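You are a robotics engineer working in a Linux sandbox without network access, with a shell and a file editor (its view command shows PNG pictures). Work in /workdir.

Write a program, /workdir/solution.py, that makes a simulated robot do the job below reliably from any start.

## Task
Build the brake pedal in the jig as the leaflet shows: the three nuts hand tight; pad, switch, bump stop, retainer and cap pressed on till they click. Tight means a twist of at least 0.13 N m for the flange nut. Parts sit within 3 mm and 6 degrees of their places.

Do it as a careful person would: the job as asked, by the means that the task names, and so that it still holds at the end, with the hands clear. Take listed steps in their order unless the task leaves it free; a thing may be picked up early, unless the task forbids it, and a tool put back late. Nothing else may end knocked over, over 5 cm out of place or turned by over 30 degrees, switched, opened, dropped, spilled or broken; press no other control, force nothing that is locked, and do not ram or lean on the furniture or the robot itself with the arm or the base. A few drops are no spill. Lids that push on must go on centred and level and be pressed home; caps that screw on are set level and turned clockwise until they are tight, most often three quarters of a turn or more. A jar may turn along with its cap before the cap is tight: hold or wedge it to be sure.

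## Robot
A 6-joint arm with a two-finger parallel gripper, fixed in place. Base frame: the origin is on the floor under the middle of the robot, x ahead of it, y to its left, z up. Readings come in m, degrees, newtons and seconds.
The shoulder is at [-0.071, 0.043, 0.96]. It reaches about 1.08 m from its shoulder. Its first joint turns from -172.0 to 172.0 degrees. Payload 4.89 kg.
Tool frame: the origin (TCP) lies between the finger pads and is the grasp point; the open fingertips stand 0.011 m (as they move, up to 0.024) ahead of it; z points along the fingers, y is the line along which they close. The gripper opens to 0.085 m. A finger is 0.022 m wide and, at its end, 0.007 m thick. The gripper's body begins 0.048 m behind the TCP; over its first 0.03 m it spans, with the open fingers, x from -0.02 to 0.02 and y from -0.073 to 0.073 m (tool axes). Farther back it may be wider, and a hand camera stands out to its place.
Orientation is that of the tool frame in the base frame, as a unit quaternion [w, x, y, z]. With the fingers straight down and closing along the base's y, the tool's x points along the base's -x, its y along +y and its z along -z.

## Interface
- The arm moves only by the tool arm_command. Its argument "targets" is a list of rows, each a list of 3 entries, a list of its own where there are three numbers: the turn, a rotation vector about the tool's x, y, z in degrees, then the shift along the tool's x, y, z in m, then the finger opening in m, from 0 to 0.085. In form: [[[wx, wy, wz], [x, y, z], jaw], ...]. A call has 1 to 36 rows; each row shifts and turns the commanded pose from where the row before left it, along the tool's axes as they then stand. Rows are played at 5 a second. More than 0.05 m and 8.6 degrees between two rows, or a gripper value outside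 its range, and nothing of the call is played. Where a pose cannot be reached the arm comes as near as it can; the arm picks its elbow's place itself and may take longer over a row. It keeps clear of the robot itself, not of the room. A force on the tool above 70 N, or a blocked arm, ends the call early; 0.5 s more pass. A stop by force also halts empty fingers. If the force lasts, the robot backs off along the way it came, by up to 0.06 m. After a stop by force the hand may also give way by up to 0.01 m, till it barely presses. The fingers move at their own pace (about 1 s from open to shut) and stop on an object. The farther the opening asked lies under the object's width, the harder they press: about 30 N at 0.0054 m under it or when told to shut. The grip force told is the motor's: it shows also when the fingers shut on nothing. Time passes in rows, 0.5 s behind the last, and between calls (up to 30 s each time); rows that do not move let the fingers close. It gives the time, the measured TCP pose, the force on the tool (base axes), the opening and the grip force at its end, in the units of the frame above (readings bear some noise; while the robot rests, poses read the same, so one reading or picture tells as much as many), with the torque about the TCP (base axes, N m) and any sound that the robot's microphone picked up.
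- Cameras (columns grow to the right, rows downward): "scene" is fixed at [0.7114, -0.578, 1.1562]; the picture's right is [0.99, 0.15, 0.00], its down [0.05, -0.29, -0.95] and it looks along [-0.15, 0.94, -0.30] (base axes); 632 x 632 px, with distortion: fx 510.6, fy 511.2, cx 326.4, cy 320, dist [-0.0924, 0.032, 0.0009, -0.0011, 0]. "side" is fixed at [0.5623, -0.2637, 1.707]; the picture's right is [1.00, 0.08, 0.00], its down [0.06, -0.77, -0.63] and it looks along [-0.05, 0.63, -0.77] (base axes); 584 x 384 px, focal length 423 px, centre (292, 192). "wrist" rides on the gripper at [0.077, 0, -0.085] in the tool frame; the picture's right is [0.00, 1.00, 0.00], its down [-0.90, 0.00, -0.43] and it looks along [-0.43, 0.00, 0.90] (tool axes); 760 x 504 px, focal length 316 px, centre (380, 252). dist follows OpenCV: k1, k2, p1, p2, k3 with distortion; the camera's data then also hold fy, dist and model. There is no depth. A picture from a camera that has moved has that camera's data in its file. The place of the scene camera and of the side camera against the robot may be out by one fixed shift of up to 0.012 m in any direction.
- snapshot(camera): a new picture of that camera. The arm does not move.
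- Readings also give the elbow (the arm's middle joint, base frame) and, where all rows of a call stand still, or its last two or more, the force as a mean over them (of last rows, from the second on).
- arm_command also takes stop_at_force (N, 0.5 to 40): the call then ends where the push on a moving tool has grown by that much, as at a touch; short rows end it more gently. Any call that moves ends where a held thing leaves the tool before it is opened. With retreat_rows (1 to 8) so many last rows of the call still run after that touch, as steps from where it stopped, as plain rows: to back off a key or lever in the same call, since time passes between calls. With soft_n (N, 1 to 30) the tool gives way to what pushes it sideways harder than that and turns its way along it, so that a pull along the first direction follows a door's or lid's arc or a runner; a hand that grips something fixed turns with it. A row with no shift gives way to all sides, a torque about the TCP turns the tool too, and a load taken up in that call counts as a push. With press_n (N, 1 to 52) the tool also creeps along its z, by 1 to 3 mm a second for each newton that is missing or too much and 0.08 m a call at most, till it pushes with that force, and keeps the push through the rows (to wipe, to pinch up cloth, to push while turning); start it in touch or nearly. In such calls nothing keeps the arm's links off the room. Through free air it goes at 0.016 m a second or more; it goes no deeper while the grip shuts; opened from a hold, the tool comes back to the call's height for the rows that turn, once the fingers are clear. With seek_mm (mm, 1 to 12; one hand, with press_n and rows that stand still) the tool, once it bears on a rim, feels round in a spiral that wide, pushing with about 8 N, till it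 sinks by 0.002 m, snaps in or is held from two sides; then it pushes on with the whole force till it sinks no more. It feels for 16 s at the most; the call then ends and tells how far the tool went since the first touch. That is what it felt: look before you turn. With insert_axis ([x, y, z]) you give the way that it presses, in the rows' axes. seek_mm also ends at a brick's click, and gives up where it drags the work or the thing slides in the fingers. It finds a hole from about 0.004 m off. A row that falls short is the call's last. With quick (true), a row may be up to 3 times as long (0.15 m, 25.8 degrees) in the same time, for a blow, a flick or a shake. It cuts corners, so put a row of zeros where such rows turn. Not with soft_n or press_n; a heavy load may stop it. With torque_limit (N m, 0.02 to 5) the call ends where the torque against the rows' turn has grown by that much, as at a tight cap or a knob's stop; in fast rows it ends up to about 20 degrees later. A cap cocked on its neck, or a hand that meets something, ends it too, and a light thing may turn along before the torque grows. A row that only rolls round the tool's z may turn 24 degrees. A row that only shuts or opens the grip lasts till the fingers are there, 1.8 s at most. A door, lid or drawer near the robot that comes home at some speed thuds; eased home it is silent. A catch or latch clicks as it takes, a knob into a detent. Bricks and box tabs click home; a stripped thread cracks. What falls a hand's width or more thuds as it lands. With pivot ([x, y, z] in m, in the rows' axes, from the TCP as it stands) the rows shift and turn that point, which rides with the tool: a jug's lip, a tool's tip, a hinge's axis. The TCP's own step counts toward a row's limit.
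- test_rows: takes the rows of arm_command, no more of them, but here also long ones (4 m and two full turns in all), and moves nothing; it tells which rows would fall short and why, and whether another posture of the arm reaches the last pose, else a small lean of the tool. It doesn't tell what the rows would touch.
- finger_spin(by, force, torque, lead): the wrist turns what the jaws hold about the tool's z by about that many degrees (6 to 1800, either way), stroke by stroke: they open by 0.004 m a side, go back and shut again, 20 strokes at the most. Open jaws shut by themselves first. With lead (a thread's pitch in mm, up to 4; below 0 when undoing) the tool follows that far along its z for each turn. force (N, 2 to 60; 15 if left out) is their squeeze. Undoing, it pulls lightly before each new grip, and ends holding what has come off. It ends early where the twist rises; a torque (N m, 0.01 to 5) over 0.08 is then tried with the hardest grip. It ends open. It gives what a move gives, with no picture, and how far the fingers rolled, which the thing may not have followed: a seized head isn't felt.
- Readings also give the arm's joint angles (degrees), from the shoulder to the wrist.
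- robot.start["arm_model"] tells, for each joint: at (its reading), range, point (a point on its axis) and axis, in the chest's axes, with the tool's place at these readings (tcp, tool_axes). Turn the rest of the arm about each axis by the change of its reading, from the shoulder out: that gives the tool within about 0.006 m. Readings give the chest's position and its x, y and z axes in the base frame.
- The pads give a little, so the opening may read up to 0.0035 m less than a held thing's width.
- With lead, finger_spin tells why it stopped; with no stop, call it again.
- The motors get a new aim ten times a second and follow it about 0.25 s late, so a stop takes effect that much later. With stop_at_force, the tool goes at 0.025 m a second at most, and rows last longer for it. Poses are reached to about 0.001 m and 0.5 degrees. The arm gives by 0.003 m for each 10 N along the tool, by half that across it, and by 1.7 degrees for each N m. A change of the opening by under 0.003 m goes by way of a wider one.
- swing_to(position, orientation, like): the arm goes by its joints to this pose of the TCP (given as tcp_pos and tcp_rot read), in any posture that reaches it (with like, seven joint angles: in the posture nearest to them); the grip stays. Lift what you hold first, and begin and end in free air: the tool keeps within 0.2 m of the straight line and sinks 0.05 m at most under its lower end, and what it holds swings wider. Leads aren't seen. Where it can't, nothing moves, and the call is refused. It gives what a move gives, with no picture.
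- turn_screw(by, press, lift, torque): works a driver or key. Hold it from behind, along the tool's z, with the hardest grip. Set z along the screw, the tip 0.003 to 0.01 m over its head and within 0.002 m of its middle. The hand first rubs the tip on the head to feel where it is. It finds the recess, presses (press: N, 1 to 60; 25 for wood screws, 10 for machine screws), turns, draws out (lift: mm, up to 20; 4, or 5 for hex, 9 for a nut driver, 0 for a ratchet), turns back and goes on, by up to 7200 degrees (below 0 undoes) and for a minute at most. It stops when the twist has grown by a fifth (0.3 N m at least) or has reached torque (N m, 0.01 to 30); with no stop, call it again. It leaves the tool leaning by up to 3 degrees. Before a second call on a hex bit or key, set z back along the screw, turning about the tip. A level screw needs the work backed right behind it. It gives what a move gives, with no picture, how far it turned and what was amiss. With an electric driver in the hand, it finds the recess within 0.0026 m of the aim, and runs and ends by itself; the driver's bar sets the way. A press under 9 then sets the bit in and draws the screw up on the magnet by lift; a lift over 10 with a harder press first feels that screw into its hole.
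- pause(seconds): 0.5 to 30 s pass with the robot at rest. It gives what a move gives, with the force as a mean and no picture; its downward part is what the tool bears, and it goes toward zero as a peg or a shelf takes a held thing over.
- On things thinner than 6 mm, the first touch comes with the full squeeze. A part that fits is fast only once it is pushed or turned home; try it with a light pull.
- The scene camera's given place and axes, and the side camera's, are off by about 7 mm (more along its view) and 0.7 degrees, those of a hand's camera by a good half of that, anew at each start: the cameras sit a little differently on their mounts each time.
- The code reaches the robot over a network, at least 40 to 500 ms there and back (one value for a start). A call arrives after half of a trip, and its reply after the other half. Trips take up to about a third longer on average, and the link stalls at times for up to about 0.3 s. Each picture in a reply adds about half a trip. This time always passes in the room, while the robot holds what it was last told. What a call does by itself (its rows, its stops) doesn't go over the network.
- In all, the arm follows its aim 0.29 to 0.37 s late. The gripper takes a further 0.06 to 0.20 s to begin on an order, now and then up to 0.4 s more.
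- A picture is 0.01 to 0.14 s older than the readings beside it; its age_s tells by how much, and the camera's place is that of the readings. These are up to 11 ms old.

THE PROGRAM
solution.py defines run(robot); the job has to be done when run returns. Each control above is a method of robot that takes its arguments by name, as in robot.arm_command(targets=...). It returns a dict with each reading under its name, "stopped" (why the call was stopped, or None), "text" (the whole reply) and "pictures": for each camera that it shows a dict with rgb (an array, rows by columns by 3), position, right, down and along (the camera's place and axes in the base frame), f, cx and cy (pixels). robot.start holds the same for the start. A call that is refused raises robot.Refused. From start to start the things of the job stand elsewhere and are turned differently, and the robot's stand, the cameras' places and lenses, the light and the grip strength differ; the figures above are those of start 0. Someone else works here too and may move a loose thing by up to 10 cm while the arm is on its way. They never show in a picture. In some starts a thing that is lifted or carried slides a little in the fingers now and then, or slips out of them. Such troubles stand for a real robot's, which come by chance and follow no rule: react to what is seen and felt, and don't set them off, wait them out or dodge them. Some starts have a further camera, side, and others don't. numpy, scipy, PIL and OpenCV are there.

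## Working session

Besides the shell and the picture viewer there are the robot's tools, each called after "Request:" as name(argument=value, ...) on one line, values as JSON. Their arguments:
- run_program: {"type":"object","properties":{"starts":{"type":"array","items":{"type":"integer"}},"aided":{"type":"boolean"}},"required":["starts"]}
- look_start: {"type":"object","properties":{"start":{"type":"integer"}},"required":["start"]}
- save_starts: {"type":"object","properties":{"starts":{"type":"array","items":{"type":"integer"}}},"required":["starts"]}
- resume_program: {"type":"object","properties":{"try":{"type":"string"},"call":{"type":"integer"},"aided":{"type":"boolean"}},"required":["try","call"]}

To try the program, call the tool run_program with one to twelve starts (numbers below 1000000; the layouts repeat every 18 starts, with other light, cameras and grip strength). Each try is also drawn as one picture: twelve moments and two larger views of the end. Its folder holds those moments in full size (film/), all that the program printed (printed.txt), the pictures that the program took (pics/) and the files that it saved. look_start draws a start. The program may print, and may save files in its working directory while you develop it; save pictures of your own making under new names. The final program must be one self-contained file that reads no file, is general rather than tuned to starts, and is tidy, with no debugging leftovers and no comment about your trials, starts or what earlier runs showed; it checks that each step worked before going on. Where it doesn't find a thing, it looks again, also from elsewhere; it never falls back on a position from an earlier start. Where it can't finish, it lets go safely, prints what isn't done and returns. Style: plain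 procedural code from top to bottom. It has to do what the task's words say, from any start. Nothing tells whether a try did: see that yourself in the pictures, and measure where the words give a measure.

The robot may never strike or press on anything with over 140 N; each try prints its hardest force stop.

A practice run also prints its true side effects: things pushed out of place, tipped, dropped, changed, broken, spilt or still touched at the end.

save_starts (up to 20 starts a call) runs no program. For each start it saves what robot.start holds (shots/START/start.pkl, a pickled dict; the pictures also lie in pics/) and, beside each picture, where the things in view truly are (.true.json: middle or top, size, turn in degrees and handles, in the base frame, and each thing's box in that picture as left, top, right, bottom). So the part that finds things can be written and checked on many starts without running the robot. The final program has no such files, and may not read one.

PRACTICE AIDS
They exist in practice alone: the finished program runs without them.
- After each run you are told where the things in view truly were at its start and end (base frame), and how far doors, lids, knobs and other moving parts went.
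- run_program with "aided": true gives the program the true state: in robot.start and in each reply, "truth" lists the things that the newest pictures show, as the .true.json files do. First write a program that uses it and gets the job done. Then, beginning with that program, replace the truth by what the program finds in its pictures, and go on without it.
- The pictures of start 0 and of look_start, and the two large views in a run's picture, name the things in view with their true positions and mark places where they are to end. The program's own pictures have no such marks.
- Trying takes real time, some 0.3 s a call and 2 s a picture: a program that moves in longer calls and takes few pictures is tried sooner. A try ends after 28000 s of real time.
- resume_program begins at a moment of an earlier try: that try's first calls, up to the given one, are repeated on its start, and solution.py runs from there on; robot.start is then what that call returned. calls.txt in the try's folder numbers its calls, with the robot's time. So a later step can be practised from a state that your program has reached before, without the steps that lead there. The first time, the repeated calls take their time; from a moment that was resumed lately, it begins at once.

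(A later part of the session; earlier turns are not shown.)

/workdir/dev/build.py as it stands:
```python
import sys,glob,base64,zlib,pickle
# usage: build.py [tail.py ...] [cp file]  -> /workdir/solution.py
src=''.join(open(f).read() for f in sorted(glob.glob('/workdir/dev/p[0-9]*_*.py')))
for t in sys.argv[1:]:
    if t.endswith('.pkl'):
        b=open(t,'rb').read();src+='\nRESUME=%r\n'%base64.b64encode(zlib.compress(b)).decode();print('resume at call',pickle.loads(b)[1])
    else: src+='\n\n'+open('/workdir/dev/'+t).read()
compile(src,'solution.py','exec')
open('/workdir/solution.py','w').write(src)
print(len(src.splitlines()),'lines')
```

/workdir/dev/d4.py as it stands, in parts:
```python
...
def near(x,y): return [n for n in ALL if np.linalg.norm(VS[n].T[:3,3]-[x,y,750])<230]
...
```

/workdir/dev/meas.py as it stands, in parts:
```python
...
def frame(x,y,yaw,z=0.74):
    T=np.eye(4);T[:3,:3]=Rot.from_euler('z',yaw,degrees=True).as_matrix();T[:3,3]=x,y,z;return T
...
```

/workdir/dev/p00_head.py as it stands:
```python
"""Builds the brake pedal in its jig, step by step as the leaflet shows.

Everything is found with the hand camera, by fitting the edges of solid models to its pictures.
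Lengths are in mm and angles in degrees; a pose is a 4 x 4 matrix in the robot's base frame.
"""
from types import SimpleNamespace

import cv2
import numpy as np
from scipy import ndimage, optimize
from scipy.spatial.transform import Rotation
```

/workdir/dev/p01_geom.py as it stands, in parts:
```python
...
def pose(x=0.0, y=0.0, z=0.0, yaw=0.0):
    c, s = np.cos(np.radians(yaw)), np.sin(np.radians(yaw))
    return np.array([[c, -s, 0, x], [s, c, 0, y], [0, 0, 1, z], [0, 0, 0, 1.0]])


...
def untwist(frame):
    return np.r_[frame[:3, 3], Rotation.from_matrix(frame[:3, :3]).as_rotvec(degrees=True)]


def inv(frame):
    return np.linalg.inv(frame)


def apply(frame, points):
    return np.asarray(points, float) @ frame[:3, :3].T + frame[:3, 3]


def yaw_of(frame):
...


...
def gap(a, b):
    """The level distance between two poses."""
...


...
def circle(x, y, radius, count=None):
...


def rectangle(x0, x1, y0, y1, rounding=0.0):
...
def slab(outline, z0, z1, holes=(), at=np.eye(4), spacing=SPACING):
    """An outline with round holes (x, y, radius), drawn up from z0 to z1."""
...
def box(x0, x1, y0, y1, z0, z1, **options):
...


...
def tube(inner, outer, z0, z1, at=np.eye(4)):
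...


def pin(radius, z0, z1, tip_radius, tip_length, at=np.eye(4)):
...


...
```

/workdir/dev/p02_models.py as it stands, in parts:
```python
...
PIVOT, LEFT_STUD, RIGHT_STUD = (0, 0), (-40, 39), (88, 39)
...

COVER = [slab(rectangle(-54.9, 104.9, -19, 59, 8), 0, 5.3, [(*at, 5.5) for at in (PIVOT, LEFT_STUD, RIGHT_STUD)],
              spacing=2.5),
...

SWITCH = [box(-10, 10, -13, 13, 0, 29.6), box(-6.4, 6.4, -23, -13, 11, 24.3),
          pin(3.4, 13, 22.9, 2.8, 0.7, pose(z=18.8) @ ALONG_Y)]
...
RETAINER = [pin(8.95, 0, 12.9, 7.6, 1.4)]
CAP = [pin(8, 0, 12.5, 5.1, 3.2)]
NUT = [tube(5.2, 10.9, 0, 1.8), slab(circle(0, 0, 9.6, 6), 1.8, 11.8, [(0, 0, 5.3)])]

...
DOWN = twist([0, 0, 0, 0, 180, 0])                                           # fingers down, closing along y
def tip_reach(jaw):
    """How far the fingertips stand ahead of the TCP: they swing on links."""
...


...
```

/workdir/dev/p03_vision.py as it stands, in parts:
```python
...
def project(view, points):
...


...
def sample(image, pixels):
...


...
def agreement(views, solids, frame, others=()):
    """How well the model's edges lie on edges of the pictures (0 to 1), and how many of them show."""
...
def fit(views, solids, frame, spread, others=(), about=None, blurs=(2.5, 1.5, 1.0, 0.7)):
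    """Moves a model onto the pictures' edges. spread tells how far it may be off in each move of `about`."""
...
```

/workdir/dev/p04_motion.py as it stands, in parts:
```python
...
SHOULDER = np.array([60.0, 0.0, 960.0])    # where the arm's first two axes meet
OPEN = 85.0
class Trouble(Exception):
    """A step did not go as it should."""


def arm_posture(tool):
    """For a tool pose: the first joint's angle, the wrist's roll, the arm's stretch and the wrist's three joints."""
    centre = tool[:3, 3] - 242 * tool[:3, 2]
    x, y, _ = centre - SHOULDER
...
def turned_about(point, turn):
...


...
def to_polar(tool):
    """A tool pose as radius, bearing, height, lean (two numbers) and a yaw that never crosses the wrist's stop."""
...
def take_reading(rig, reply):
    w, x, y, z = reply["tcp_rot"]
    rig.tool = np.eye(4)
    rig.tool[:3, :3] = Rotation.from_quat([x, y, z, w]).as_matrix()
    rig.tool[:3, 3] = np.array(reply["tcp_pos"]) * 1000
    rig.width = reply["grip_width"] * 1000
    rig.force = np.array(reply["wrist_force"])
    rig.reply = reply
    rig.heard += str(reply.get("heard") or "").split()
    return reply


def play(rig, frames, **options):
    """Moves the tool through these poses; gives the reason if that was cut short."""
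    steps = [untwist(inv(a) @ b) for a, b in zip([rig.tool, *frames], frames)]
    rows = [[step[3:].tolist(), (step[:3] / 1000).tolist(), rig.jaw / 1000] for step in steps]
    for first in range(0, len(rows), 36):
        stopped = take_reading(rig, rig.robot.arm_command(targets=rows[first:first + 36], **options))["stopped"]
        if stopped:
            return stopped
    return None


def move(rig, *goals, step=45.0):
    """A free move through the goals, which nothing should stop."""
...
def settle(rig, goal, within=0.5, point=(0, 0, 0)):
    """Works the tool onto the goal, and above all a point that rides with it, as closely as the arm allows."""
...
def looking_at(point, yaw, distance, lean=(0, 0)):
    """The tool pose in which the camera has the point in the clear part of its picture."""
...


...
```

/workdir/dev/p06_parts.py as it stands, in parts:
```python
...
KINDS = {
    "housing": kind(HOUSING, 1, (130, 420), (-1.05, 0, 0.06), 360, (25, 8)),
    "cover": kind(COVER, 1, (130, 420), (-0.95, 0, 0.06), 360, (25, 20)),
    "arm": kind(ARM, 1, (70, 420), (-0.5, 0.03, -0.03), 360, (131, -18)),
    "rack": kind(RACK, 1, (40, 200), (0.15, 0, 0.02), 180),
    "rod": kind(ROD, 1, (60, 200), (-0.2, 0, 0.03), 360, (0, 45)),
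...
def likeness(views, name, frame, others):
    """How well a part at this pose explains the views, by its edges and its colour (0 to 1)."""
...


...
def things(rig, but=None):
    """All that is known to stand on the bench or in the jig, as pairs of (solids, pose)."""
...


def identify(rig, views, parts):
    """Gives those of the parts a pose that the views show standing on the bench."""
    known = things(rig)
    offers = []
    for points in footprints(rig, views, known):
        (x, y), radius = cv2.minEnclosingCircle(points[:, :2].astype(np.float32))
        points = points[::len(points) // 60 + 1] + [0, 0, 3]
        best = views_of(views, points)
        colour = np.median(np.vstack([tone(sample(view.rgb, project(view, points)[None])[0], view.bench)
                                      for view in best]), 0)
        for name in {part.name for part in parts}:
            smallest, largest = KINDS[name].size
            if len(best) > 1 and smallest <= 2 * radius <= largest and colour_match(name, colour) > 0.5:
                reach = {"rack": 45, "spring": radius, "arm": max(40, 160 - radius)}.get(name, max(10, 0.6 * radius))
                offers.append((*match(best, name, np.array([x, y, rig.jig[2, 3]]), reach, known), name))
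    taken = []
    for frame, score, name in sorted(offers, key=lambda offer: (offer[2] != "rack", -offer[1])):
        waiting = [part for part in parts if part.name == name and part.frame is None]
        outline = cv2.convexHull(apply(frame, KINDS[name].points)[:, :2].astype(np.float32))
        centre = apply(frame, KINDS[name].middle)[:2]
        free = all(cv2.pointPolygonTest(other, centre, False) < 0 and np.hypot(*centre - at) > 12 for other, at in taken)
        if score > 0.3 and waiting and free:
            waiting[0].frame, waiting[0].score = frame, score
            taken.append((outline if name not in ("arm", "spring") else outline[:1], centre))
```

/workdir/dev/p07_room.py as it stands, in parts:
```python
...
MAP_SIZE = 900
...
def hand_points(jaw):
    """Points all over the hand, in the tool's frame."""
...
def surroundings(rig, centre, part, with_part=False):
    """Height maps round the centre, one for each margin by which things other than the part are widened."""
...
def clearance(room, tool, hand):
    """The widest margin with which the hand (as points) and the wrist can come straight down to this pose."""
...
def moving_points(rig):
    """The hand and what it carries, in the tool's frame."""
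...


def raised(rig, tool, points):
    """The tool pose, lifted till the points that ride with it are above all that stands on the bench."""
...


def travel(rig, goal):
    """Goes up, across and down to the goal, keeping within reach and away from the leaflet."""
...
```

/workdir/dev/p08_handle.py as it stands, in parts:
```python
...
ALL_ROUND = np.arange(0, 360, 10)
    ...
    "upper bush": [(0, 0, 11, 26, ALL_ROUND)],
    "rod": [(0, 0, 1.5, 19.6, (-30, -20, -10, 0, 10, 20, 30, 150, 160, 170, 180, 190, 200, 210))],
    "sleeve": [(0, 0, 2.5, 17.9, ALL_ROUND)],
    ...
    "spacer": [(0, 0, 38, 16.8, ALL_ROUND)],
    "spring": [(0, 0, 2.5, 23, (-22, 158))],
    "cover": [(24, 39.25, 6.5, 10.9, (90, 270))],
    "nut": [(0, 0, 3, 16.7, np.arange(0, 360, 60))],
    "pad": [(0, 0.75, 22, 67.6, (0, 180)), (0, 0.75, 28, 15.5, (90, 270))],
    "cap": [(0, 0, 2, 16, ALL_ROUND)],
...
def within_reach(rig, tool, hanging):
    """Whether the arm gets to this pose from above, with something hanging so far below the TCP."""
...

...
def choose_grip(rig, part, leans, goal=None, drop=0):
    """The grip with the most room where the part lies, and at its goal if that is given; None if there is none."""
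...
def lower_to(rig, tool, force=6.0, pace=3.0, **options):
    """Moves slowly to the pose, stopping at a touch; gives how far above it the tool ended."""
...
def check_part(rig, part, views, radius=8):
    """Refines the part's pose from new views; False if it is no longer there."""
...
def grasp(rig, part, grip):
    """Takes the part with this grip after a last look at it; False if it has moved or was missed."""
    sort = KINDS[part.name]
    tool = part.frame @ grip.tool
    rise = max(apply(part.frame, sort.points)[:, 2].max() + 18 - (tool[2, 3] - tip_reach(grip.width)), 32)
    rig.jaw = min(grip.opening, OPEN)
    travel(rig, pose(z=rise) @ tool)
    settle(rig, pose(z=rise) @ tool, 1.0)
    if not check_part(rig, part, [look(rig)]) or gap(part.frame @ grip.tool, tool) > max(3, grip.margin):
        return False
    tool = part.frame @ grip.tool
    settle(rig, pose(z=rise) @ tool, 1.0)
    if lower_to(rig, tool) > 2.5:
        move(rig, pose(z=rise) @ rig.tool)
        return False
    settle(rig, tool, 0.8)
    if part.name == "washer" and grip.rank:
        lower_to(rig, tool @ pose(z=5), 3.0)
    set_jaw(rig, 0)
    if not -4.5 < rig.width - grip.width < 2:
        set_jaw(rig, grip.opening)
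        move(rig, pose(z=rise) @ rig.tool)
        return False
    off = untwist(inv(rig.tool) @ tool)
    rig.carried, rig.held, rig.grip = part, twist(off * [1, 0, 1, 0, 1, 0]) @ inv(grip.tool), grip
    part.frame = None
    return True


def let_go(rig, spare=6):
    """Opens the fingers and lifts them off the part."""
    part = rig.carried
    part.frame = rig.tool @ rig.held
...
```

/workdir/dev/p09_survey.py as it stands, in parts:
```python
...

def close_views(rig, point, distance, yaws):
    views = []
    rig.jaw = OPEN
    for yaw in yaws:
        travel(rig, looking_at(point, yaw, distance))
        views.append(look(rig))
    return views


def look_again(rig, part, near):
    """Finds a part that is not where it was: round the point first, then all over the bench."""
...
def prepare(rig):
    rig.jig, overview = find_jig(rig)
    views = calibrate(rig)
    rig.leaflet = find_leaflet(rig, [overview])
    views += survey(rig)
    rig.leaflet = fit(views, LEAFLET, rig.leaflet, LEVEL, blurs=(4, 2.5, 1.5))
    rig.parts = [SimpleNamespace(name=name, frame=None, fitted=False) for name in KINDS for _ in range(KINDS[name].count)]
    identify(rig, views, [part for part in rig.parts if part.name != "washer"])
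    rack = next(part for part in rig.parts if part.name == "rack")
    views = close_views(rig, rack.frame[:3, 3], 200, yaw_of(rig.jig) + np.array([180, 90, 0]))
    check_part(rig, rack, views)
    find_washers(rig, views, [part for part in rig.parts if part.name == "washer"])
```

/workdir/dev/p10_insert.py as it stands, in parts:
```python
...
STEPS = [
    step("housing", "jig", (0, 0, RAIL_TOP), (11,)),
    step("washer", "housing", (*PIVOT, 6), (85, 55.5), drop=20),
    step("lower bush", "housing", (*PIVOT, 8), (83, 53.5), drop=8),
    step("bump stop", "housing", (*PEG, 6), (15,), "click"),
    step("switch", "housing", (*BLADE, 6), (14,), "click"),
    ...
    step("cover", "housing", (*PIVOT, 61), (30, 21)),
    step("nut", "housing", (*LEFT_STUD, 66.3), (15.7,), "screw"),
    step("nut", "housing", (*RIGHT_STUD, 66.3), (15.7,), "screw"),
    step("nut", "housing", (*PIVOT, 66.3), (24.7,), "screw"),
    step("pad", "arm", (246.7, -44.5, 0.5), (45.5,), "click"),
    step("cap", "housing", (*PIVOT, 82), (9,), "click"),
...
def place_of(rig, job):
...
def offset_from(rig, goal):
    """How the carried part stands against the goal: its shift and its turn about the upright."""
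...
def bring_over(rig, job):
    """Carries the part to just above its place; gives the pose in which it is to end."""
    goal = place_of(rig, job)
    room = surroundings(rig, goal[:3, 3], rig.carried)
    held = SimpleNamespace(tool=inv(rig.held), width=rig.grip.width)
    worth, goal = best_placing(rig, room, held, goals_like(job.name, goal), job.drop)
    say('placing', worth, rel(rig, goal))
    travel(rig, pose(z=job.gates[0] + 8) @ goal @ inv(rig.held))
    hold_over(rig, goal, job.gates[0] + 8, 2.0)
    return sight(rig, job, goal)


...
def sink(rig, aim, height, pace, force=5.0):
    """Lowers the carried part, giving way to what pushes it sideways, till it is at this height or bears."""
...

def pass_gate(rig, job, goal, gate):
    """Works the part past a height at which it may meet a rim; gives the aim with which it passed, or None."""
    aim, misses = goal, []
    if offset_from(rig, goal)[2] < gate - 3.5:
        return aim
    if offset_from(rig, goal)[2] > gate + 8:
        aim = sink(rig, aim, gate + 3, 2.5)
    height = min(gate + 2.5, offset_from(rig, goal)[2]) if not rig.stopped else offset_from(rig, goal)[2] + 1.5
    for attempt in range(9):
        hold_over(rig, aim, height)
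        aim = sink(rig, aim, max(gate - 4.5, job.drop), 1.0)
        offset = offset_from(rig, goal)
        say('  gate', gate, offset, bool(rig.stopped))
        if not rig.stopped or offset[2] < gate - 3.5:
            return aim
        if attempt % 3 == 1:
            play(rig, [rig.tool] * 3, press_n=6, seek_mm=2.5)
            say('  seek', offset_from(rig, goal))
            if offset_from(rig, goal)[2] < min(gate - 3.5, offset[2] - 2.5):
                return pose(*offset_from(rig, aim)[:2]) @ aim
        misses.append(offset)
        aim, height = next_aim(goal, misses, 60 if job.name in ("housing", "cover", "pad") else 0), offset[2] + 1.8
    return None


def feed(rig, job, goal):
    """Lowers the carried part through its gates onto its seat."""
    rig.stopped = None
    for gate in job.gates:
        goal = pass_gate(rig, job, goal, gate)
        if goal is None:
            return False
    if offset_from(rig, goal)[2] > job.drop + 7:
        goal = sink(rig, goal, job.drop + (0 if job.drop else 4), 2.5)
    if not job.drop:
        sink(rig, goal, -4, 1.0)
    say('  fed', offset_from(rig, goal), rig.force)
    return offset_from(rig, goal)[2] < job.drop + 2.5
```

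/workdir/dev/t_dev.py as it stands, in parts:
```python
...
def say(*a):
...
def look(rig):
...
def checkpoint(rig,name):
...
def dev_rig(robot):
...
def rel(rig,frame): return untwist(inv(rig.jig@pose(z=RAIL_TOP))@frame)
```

View /workdir/m.png

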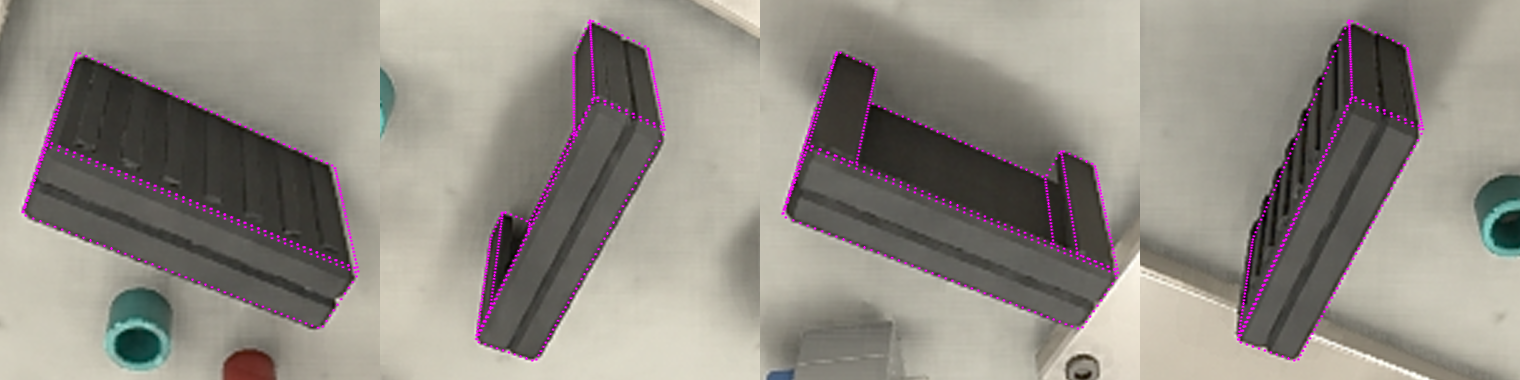

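```bash
cd /workdir/dev; export OMP_NUM_THREADS=1; python - <<'E'
def sub(f,pairs):
    s=open(f).read()
    for a,b in pairs:
        assert a in s,(f,a); s=s.replace(a,b)
    open(f,'w').write(s)
s=open('p02_models.py').read()
a=s.index('COVER = [');b=s.index('SWITCH = [')
s=s[:a]+'''COVER = [slab(rectangle(-54.9, 105, -18.9, 59, 8), 0, 5.6, [(*at, 5.5) for at in (PIVOT, LEFT_STUD, RIGHT_STUD)],
              spacing=2.5),
         box(1.3, 46.4, 33.8, 44.7, 5.6, 20.5)]

PAD = [slab([(-33.8, -7.6), (33.8, -7.6), (33.8, 8.4), (24.3, 8.4), (24.3, 0), (-24.3, 0), (-24.3, 8.4), (-33.8, 8.4)],
            0, 46.5),
       box(-33.8, 33.8, -7.6, 8.4, 46.5, 48.7)]

'''+s[b:]
s=s.replace("CAP = [pin(8, 0, 12.5, 5.1, 3.2)]","CAP = [pin(7.95, 0, 13, 5.05, 3.1)]").replace("tube(5.2, 10.9, 0, 1.8), slab(circle(0, 0, 9.6, 6), 1.8, 11.8,","tube(5.2, 10.9, 0, 1.5), slab(circle(0, 0, 9.65, 6), 1.5, 11.7,")
open('p02_models.py','w').write(s)
sub('p08_handle.py',[('"cover": [(24, 39.25, 6.5, 10.9,','"cover": [(24, 39.25, 7, 12,'),
 ('(0, 0.75, 22, 67.6, (0, 180)), (0, 0.75, 28, 15.5, (90, 270))','(0, 0.4, 22, 68, (0, 180)), (0, 0.4, 28, 16.5, (90, 270))'),
 ('"spring": [(0, 0, 2.5, 23, (-22, 158))]','"spring": [(0, 0, 2.5, 23, (-22, 158)), (0, 0, 3.5, 23, ALL_ROUND)]'),
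 ('''170, 180, 190, 200, 210))],''','''170, 180, 190, 200, 210)),
            (0, 42, 1.5, 8, (0, 180))],''')])
sub('p04_motion.py',[('rig.heard += str(reply.get("heard") or "").split()','rig.heard += re.findall("snap|pop|crack|thud", str(reply.get("heard")))'),
 ('''    """A step did not go as it should."""
''','''    """A step did not go as it should."""


class Slipped(Trouble):
    """The carried part has left the fingers."""
'''),
 ('''["stopped"]
        if stopped:
            return stopped
''','''["stopped"]
        if rig.carried and rig.width < 0.5 * rig.grip.width:
            raise Slipped(f"the {rig.carried.name} slipped out of the fingers")
        if stopped:
            return stopped
''')])
sub('p00_head.py',[('from types import','import re\nfrom types import')])
sub('p10_insert.py',[('66.3), (15.7,)','67), (15,)'),('66.3), (24.7,)','67), (24,)'),('(246.7, -44.5, 0.5), (45.5,)','(246.7, -44, 0), (46,)'),
 ('play(rig, [rig.tool] * 3, press_n=6, seek_mm=2.5)','press(rig, 6, seek_mm=2.5)'),
 ('def pass_gate','''def press(rig, force, rows=3, **options):
    """Pushes straight down with this force."""
    play(rig, [rig.tool] * rows, press_n=force, insert_axis=(-rig.tool[2, :3]).tolist(), **options)


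def pass_gate'''),
 ('''    if not job.drop:
        sink(rig, goal, -4, 1.0)
    say('  fed', offset_from(rig, goal), rig.force)
    return offset_from(rig, goal)[2] < job.drop + 2.5''','''    if not job.drop:
        sink(rig, goal, -4, 1.0)
    say('  fed', offset_from(rig, goal), rig.force)
    return job.finish != "rest" or offset_from(rig, goal)[2] < job.drop + 2.5'''),
 ('if offset_from(rig, goal)[2] > job.drop + 7:','if job.finish != "screw" and offset_from(rig, goal)[2] > job.drop + 7:'),
 ('''    say('placing', worth, rel(rig, goal))
''','''    if goal is None:
        return None
    say('placing', worth, rel(rig, goal))
''')])
sub('p06_parts.py',[('waiting[0].frame, waiting[0].score = frame, score','waiting[0].frame = frame')])
sub('p09_survey.py',[('waiting[0].frame, waiting[0].score = frame, score','waiting[0].frame = frame')])
E
cat > p11_build.py <<'E'


# ---------------------------------------------------------------- the steps

STEEP, ANY_LEAN = (0, 10, -10), range(-48, 49, 6)


def lift(rig):
    """Goes straight up, gently at first, till the hand and its load are above everything."""
    top = raised(rig, rig.tool, moving_points(rig))
    move(rig, pose(z=min(20, top[2, 3] - rig.tool[2, 3])) @ rig.tool, step=10)
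    move(rig, top, step=30)


def free_place(rig):
    """A pose on the bench, well within reach, at which the carried part has the most room round it."""
    part, sort = rig.carried, KINDS[rig.carried.name]
    room = surroundings(rig, apply(rig.jig, [115, 0, 0]), part)
    free = cv2.distanceTransform((room.tops[0] < rig.jig[2, 3] + 1).astype(np.uint8), cv2.DIST_L2, 5)
    hand, outline = hand_points(rig.grip.width + 8), (sort.points - sort.middle)[::7]
    offers = []
    for x in range(-260, 500, 20):
        for y in range(-170, 200, 20):
            for yaw in range(0, 360, 30):
                middle = rig.jig @ pose(x, y, 0, yaw)
                columns, rows = np.clip(apply(middle, outline)[:, :2] - room.corner, 0, MAP_SIZE - 1).astype(int).T
                if 400 < np.hypot(*middle[:2, 3] - SHOULDER[:2]) < 780:
                    offers.append((min(free[rows, columns].min(), 60) - 0.01 * gap(middle, rig.tool), middle))
    for space, middle in sorted(offers, key=lambda offer: -offer[0]):
        tool = middle @ pose(*-sort.middle) @ inv(rig.held)
        if space > 5 and within_reach(rig, tool, tool[2, 3] - rig.jig[2, 3]) and clearance(room, tool, hand) >= 3:
            return tool @ rig.held
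    raise Trouble(f"there is no room to put the {part.name} down")


def put_aside(rig):
    """Stands the carried part on a free place of the bench."""
    place = free_place(rig)
    say('aside', rel(rig, place))
    travel(rig, pose(z=25) @ place @ inv(rig.held))
    lower_to(rig, pose(z=6) @ place @ inv(rig.held))
    if not rig.stopped:
        lower_to(rig, pose(z=-8) @ place @ inv(rig.held), 4.0, 1.0)
    part = rig.carried
    let_go(rig)
    part.frame = pose(*part.frame[:2, 3], place[2, 3], yaw_of(part.frame))
    lift(rig)


def face_pad(rig, pad):
    """Tells the pad's back from its front by the bench that shows between its lips; False if the pad is gone."""
    views = close_views(rig, pad.frame[:3, 3], 190, yaw_of(pad.frame) + np.array([90, 270]), 22)
    if not check_part(rig, pad, views):
        return False

    def brightness(frame):
        floor = apply(frame, [(x, y, 0) for x in range(-16, 17, 4) for y in (2, 3.5, 5)])
        view = max(views, key=lambda view: apply(inv(frame), view.camera[:3, 3])[1])
        return np.median(sample(view.image, project(view, floor)[None]))

    flipped = pad.frame @ pose(0, 0.8, 0, 180)
    say('pad', brightness(pad.frame), brightness(flipped))
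    pad.frame = max(pad.frame, flipped, key=brightness)
    return True


def next_part(rig, job):
    """The loose part for this step that lies nearest to its place; it is looked for if none is known."""
    parts = [part for part in rig.parts if part.name == job.name and not part.fitted]
    if all(part.frame is None for part in parts):
        look_again(rig, parts[0], parts[0].seen)
    known = [part for part in parts if part.frame is not None]
    if not known:
        raise Trouble(f"the {job.name} was not found")
    return min(known, key=lambda part: gap(part.frame, place_of(rig, job)))


def fetch(rig, job):
    """Picks up a part in a grip that suits its place. One that lies awkwardly is first moved to a free place."""
    for _ in range(8):
        part = next_part(rig, job)
        part.seen = part.frame[:3, 3]
        say('part at', rel(rig, part.frame))
        if part.name == "pad" and not face_pad(rig, part):
            part.frame = None
            continue
        leans = (0,) if job.finish == "screw" else ANY_LEAN if part.name == "housing" else STEEP
        direct = choose_grip(rig, part, leans, place_of(rig, job), job.drop)
        grip = direct or choose_grip(rig, part, ANY_LEAN)
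        if grip is None:
            raise Trouble(f"the hand has no room at the {job.name}")
        say('grip', bool(direct), {a: b for a, b in vars(grip).items() if a != 'tool'}, yaw_of(grip.tool))
        if not grasp(rig, part, grip):
            say('MISSED', rig.width)
            part.frame = None
            continue
        say('held', rig.width)
        lift(rig)
        if direct:
            return
        put_aside(rig)
    raise Trouble(f"the {job.name} could not be picked up")


def clicked(rig):
    return [sound for sound in rig.heard if sound in ("snap", "pop")][-1:] == ["snap"]


def press_home(rig, part):
    """Presses on the top of a part with the shut fingers till it clicks."""
    top = part.frame @ pose(0, 0, KINDS[part.name].height + tip_reach(0))
    room, hand = surroundings(rig, top[:3, 3], part), hand_points(0)
    tools = [top @ pose(yaw=yaw) @ DOWN for yaw in range(0, 360, 15)]
    tool = max(filter(reachable, tools), key=lambda tool: clearance(room, tool, hand) - abs(arm_posture(tool)[1]) / 180)
    rig.jaw = 0.0
    travel(rig, pose(z=22) @ tool)
    settle(rig, pose(z=22) @ tool, 1.0)
    lower_to(rig, pose(z=-4) @ tool, 5.0, 1.5)
    for force in (20, 35, 50):
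        if not clicked(rig):
            press(rig, force, 6)
    say('top press', rig.tool[2, 3] - tool[2, 3], rig.heard)
    lift(rig)


def tighten(rig, goal):
    """Spins the nut down its thread till it is tight."""
    part, rig.carried = rig.carried, None
    for _ in range(9):
        stopped = take_reading(rig, rig.robot.finger_spin(by=1800, lead=1.5, torque=0.25))["stopped"]
        say('spun', offset_from(rig, goal), stopped)
        if stopped:
            break
    rig.jaw = rig.width
    return bool(stopped) and "torque" in stopped and offset_from(rig, goal)[2] < 4


def in_place(rig, part, goal):
    """Whether a view from above shows the part at its goal."""
    view, solids = look(rig), KINDS[part.name].solids
    others = things(rig, part)
    seen = fit([view], solids, goal, (1.5, 1.5, 1.5, 1, 1, 2), others)
    say('IN PLACE', part.name, untwist(inv(goal) @ seen), agreement([view], solids, seen, others),
        likeness([view], part.name, seen, others))
    return True


def fit_part(rig, job):
    """Does one step of the leaflet."""
    for _ in range(4):
        try:
            fetch(rig, job)
            part, rig.heard = rig.carried, []
            for _ in range(3):
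                goal = bring_over(rig, job)
                if goal is not None and feed(rig, job, goal):
                    break
                say('FEED FAILED')
                lift(rig)
            else:
                put_aside(rig)
                continue
        except Slipped:
            say('SLIPPED', rel(rig, rig.tool))
            rig.carried.seen, rig.carried = rig.tool[:3, 3], None
            checkpoint(rig, f'slip{NCALL[0]}')
            lift(rig)
            continue
        good = True
        if job.finish == "screw":
            good = tighten(rig, goal)
        else:
            for force in (12, 17, 22):
                if job.finish == "click" and not clicked(rig):
                    press(rig, force, 5)
                    say('pressed', force, offset_from(rig, goal), rig.heard)
            let_go(rig)
        part.frame, part.fitted = place_of(rig, job) if job.base == "arm" else goal, True
        lift(rig)
        if job.finish == "click":
            if not clicked(rig):
                press_home(rig, part)
            good = clicked(rig)
        if not (good and in_place(rig, part, goal)):
            raise Trouble(f"the {job.name} is not home")
        return
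    raise Trouble(f"the {job.name} could not be fitted")
E
python - <<'E'
def sub(f,pairs):
    s=open(f).read()
    for a,b in pairs:
        assert a in s,(f,a); s=s.replace(a,b)
    open(f,'w').write(s)
sub('/workdir/dev/p09_survey.py',[('''def close_views(rig, point, distance, yaws):
    views = []
    rig.jaw = OPEN
    for yaw in yaws:
        travel(rig, looking_at(point, yaw, distance))
''','''def close_views(rig, point, distance, yaws, slant=0):
    """Views of a point with the hand turned to each yaw, and leaned towards the camera's side by the slant."""
    views = []
    rig.jaw = OPEN
    for yaw in yaws:
        tool = looking_at(point, yaw, distance, apply(pose(yaw=yaw), [0, -slant, 0])[:2])
        turns = (turned_about(point, (0, 0, turn)) @ tool for turn in (0, 15, -15, 30, -30))
        travel(rig, next(filter(reachable, turns), tool))
'''),('frame=None, fitted=False) for name in KINDS for _ in range(KINDS[name].count)]','frame=None, seen=None, fitted=False)\n                 for name in KINDS for _ in range(KINDS[name].count)]'),
('''    part.frame = None
    lost = [other for other in rig.parts if other.frame is None and other is not rig.carried]
    point = np.r_[near[:2], rig.jig[2, 3]]
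    bearing = np.degrees(to_polar(pose(*point) @ DOWN)[1])
    identify(rig, close_views(rig, point, 270, bearing + np.array([-70, 0, 70])), lost)
    if part.frame is None:
''','''    lost = [other for other in rig.parts if other.frame is None]
    if near is not None:
        point = np.r_[near[:2], rig.jig[2, 3]]
        bearing = np.degrees(to_polar(pose(*point) @ DOWN)[1])
        identify(rig, close_views(rig, point, 270, bearing + np.array([-70, 0, 70])), lost)
    if part.frame is None:
''')])
E
cat > t_c.py <<'E'
def run(robot):
    global VERBOSE
    rig,resumed=dev_rig(robot)
    try:
        if not resumed:
            prepare(rig)
            say('missing',[p.name for p in rig.parts if p.frame is None])
            checkpoint(rig,'prepared')
        VERBOSE=True
        for p in rig.parts: p.__dict__.setdefault('seen',None)
        for k in range(sum(p.fitted for p in rig.parts),LAST):
            say('=== STEP',k,STEPS[k].name)
            fit_part(rig,STEPS[k]);checkpoint(rig,f'done{k}')
        print('ALL DONE')
    except Exception as e:
        say(traceback.format_exc());print('FAILED',sum(p.fitted for p in rig.parts),repr(e)[:150]);look(rig)
LAST=20
E
cat e1.py; python build.py t_dev.py t_c.py ../runs/025_start4/cp_done14.pkl
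```

```text
from lib import *
st=pickle.load(open('/workdir/runs/013_start4/cp_done1.pkl','rb'))[0];rig=SimpleNamespace(**st)
for k in range(2,20):
    job=STEPS[k];goal=place_of(rig,job)
    part=min((p for p in rig.parts if p.name==job.name and not p.fitted),key=lambda p:gap(p.frame,goal))
    t=time.time();grip=choose_grip(rig,part,(0,10,-10),goal,job.drop)
    room=surroundings(rig,goal[:3,3],part)
    print(k,job.name,grip and ({a:b for a,b in vars(grip).items() if a!='tool'},round(yaw_of(grip.tool)),best_placing(rig,room,grip,goals_like(job.name,goal),job.drop)[0]),round(time.time()-t,1))
    part.frame,part.fitted=goal,True
resume at call 406
1611 lines
```

Request:
resume_program(try="025_start4", call=406, aided=true)

```text
start 4: the program ran to its end; ended at 1480 s after 104 calls; force stops 0; side effects: none; picture: runs/026_start4/film.png
truly, at the start (base frame, m): pedal housing middle [0.347, 0.691, 0.786], turned -172.0 degrees; bare pedal arm middle [0.327, 0.377, 0.763], turned -37.0 degrees; thrust washer middle [0.506, 0.159, 0.753], turned -43.0 degrees; flanged bush middle [0.613, 0.032, 0.748], turned 121.0 degrees; spacer tube middle [0.507, 0.063, 0.768], turned 125.0 degrees; thrust washer middle [0.542, 0.116, 0.753], turned -31.0 degrees; flanged bush middle [0.589, 0.171, 0.748], turned -75.0 degrees; spacer tube middle [0.638, 0.066, 0.768], turned -60.0 degrees; push rod middle [0.074, 0.56, 0.745], turned -134.0 degrees; spring sleeve middle [0.594, 0.247, 0.748], turned -72.0 degrees; return spring middle [0.796, 0.176, 0.747], turned -146.0 degrees; housing cover middle [0.09, 0.663, 0.751], turned -53.0 degrees; ribbed pad middle [0.625, 0.292, 0.765], turned 137.0 degrees; rod retainer middle [0.526, 0.2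, 0.746], turned -79.0 degrees; bump stop middle [0.617, 0.218, 0.754], turned -135.0 degrees; stop lamp switch middle [0.675, 0.347, 0.755], turned 80.0 degrees
truly, at the end (base frame, m): pedal housing middle [0.376, 0.504, 0.808], turned -45.0 degrees; bare pedal arm middle [0.435, 0.413, 0.797], turned -45.0 degrees; spacer tube middle [0.352, 0.572, 0.796], turned 168.0 degrees; thrust washer middle [0.354, 0.516, 0.82], turned -27.0 degrees; flanged bush middle [0.354, 0.516, 0.796], turned -30.0 degrees; spacer tube middle [0.444, 0.481, 0.796], turned -15.0 degrees; push rod middle [0.42, 0.513, 0.796], turned -45.0 degrees; spring sleeve middle [0.354, 0.516, 0.812], turned -43.0 degrees; return spring middle [0.376, 0.524, 0.811], turned -43.0 degrees; housing cover middle [0.385, 0.512, 0.834], turned -45.0 degrees; ribbed pad middle [0.495, 0.31, 0.8], turned -45.0 degrees; rod retainer middle [0.389, 0.481, 0.808], turned -72.0 degrees; bump stop middle [0.363, 0.473, 0.782], turned -67.0 degrees; stop lamp switch middle [0.386, 0.431, 0.783], turned -44.0 degrees; shaft cap middle [0.353, 0.516, 0.851], turned -131.0 degrees; flange nut middle [0.443, 0.482, 0.835], turned 89.0 degrees
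ALL DONE
```

```bash
cd /workdir/dev; cat > lg2.sh <<'E'
#!/bin/bash
# log without robot calls, except those that heard something
grep -v "  view " /workdir/runs/$1/log.txt | awk '!/  > / || /heard/' | sed -e 's/stopped in row/stop/; s/the force on the tool changed by as much as was asked[^{]*/force /; s/arm_command/ac/; s/np.float64//g; s/  */ /g; s/ T \[[^]]*\]//; s/.mean force.: \[[^]]*\],*//' | cut -c1-${2:-200}
E
chmod +x lg2.sh; ./lg2.sh $(ls ../runs | tail -1)
```

```text
[406 252s] === STEP 15 nut
[406 252s] part at [ 292.75 -140.99 -22. 0. 0. 98.27]
[406 252s] grip True {'width': 16.7, 'lean': 0, 'rank': 0, 'opening': 28.7, 'margin': (7.933898847734955)} 150.0
[411 257s] held 16.6
[413 260s] placing 2.47 [-40. 38.66 66.97 0. 0. 120.04]
[415 264s] held moved [-0.08 -0.05 -0.1 0.01 -0.86 -0.49] (0.6789015156991132, 105)
[415 264s] goal moved [-0.3 -0.43 0.08 -0.01 0. 0.07]
[419 271s] gate 15 [ 0.66 0.08 10.65 -0.29] False
[420 275s] fed [ 0.17 0.57 9.45 -0.43] [0.6 0.2 1. ]
[421 347s] spun [ 0.89 1.31 6.04 -139.9 ] None
[422 414s] spun [ 0.69 1.76 2.84 -150.16] None
[423 459s] spun [ 0.18 0.25 3.04 38.37] the twist at the wrist rose to the torque asked for
[426 461s] IN PLACE nut [ 0.71 -0.07 0.18 0.23 -0.1 -0.57] (0.45348902488330195, 143) 0.42
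[426 461s] CHECKPOINT done15 call 426 clock 1014.0
[426 461s] === STEP 16 nut
[426 461s] part at [463.14 8.71 -22. 0. 0. 86.49]
[426 461s] grip True {'width': 16.7, 'lean': 0, 'rank': 0, 'opening': 28.7, 'margin': (7.933200560846272)} 150.0
[433 467s] held 16.9
[435 469s] placing 3.97 [ 88. 38.75 66.97 0. 0. 120.04]
[437 473s] held moved [-0.5 -0.07 -0.2 0.04 -1.05 0.12] (0.6195060005471413, 106)
[437 473s] goal moved [-0.01 0.16 0.12 -0.01 0. -0.12]
[440 479s] gate 15 [ 0.42 -0.33 9.71 -0.23] False
[441 482s] fed [ 0.15 -0.25 9.71 -0.23] [-0.2 0.2 0. ]
[442 567s] spun [ -0.22 -1.22 5.97 -160.16] None
[443 644s] spun [ -1.48 -1.23 3.16 -160.42] None
[444 693s] spun [ 0.32 0.27 2.81 15.34] the twist at the wrist rose to the torque asked for
[447 695s] IN PLACE nut [ 0.06 -0.25 -0.16 -0.1 0.06 0.47] (0.42472185170476645, 145) 0.42
[447 695s] CHECKPOINT done16 call 447 clock 1204.0
[447 695s] === STEP 17 nut
[447 695s] part at [ 627.57 -159.22 -22. 0. 0. 47.05]
[447 695s] grip True {'width': 16.7, 'lean': 0, 'rank': 0, 'opening': 28.7, 'margin': (7.9729995251202)} 150.0
[453 700s] held 17.1
[455 703s] placing 3.99 [ 0.03 -0.31 66.97 0. 0. 120.04]
[457 707s] held moved [-0.09 -0.14 -0.15 0.01 -0.95 -0.36] (0.6364922559502778, 105)
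[457 708s] goal moved [ 0.21 -0.15 0.12 -0.01 0. -0.02]
[460 713s] gate 24 [-0.23 0.19 18.16 0.13] False
[461 718s] fed [0.29 0.28 9.46 0.13] [ 0.1 -0.2 0.2]
[462 797s] spun [ -0.27 0.26 6.06 -150.54] None
[463 884s] spun [ -0.31 0.64 4.26 -150.55] None
[464 931s] spun [ 0.53 0.22 3.57 -13.31] the twist at the wrist rose to the torque asked for
[467 934s] IN PLACE nut [ 0.11 -0.04 -0.21 -0.02 -0.1 -0.54] (0.4968649153561576, 135) 0.49
[467 934s] CHECKPOINT done17 call 467 clock 1394.3
[467 934s] === STEP 18 pad
[467 934s] part at [351.34 32.92 -22. -0. 0. 2.04]
[471 940s] pad 67.8 128.68
[471 940s] grip True {'width': 68, 'lean': 0, 'rank': 0, 'opening': 80, 'margin': (4.7280350658861625)} -90.0
[478 946s] held 68.0
[480 948s] placing 2.36 [247.14 -42.28 11.91 0. 0. 0.59]
[482 953s] held moved [-0.36 -0.01 0.56 -0.25 0.53 -0.07] (0.722084559891371, 216)
[482 954s] arm moved [-0.16 -0.1 -0. 0. 0. -0.46] (0.6489052470918683, 209)
[482 954s] goal moved [-1.7 -0.96 -0. -0. 0. -0.44]
[484 957s] gate 46 [-0.4 0.11 40.94 -0.17] False
[486 965s] > ac 8 {'stop_at_force': 5.0} p [495.2 309.7 814.6] F [-0.5, 0.1, -2.7] w 68.0 g 37.1 stop 5: force {'heard': 'snap'}
[486 965s] fed [-0.59 -0.42 0.93 -0.28] [-0.5 0.1 -2.7]
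[490 969s] IN PLACE pad [-0.38 -0.78 -0.05 -0.36 -0.01 -0.42] (0.7079970329041737, 311) 0.7
[490 969s] CHECKPOINT done18 call 490 clock 1444.7
[490 969s] === STEP 19 cap
[490 969s] part at [ 232.18 -205.54 -22. 0. 0. 45.14]
[490 969s] grip True {'width': 16, 'lean': 0, 'rank': 0, 'opening': 28, 'margin': (7.973000104142968)} -170.0
[496 974s] held 16.2
[498 976s] placing 3.92 [ 0.03 -0.31 81.97 0. 0. 67.54]
[501 981s] held moved [-0. -0.09 -0.05 0.08 -0.44 0.03] (0.7393943631798622, 59)
[501 981s] goal moved [ 0.17 0.08 0.06 -0. 0.01 -0.1 ]
[504 985s] gate 9 [-0.1 0.05 4.42 -0.17] False
[505 990s] fed [ 0.24 -0.38 1.72 -0.17] [-0.9 0.1 0. ]
[506 994s] > ac 5 {'press_n': 12, 'insert_axis': [-0.0076859555358274705, -0.0022154107007536002, 0.9999680085097363]} p [353.3 515.8 871.2] F [-2.0, -2.9, 11.3] w 16.2 g 38.1 { 'heard': 'snap'}
[506 994s] pressed 12 [ 0.07 -0.11 0.42 0.3 ] ['snap']
[510 998s] IN PLACE cap [ 0.13 0.23 0.01 0.02 -0.13 -0. ] (0.8105021747151905, 79) 0.77
[510 998s] CHECKPOINT done19 call 510 clock 1479.5
```

View /workdir/runs/026_start4/film.png

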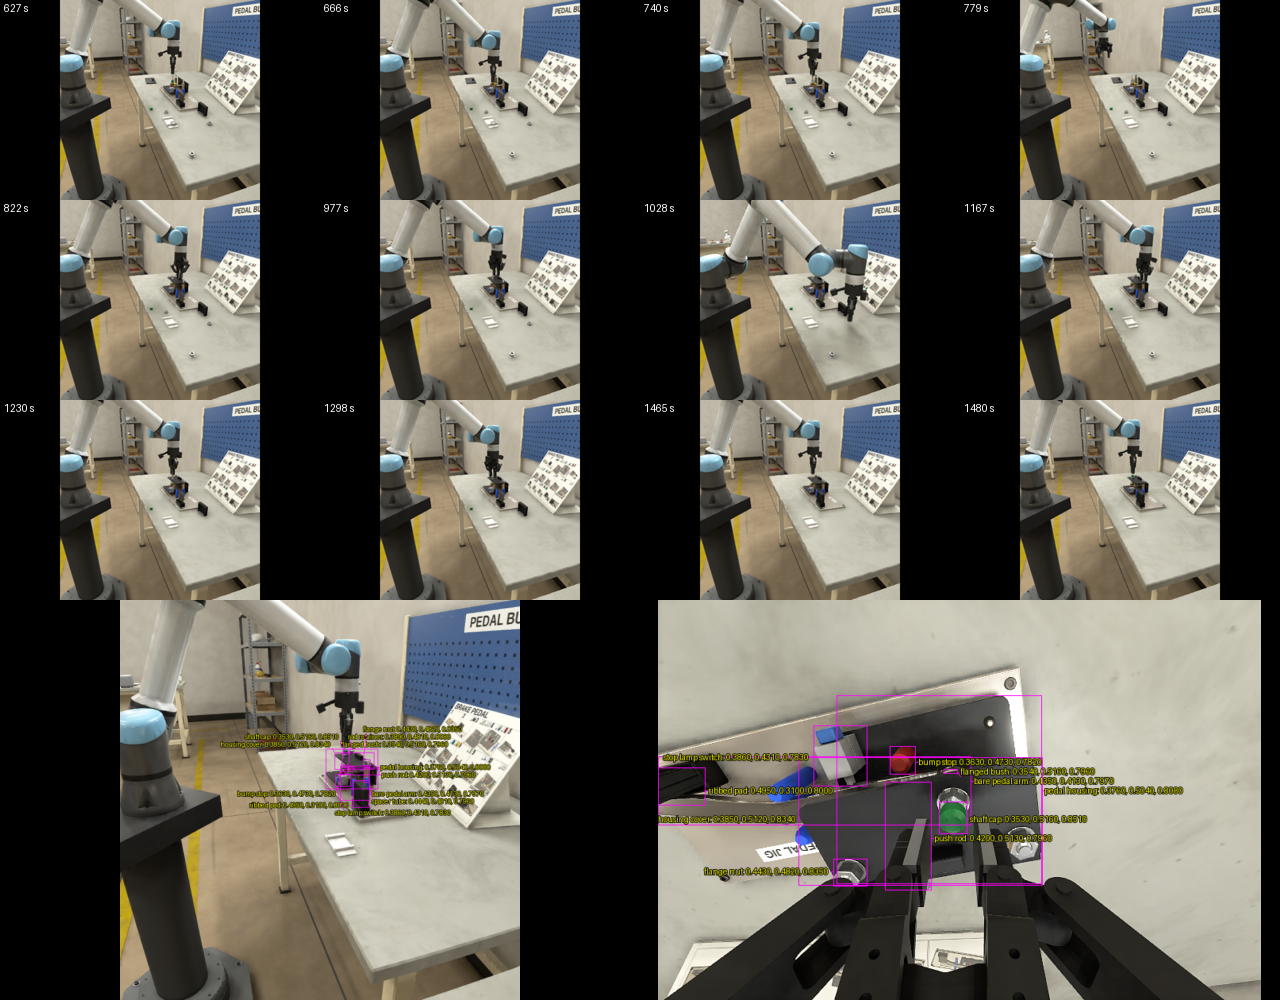

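```bash
cd /workdir/dev
python - <<'E'
s=open('p10_insert.py').read()
s=s.replace('(*PIVOT, 67), (24,)','(*PIVOT, 67), (24,)')
open('p10_insert.py','w').write(s)
s=open('p11_build.py').read()
s=s.replace("offset_from(rig, goal)[2] < 4","offset_from(rig, goal)[2] < 5.5")
open('p11_build.py','w').write(s)
E
python build.py t_dev.py t_c.py
```

```text
1609 lines
```

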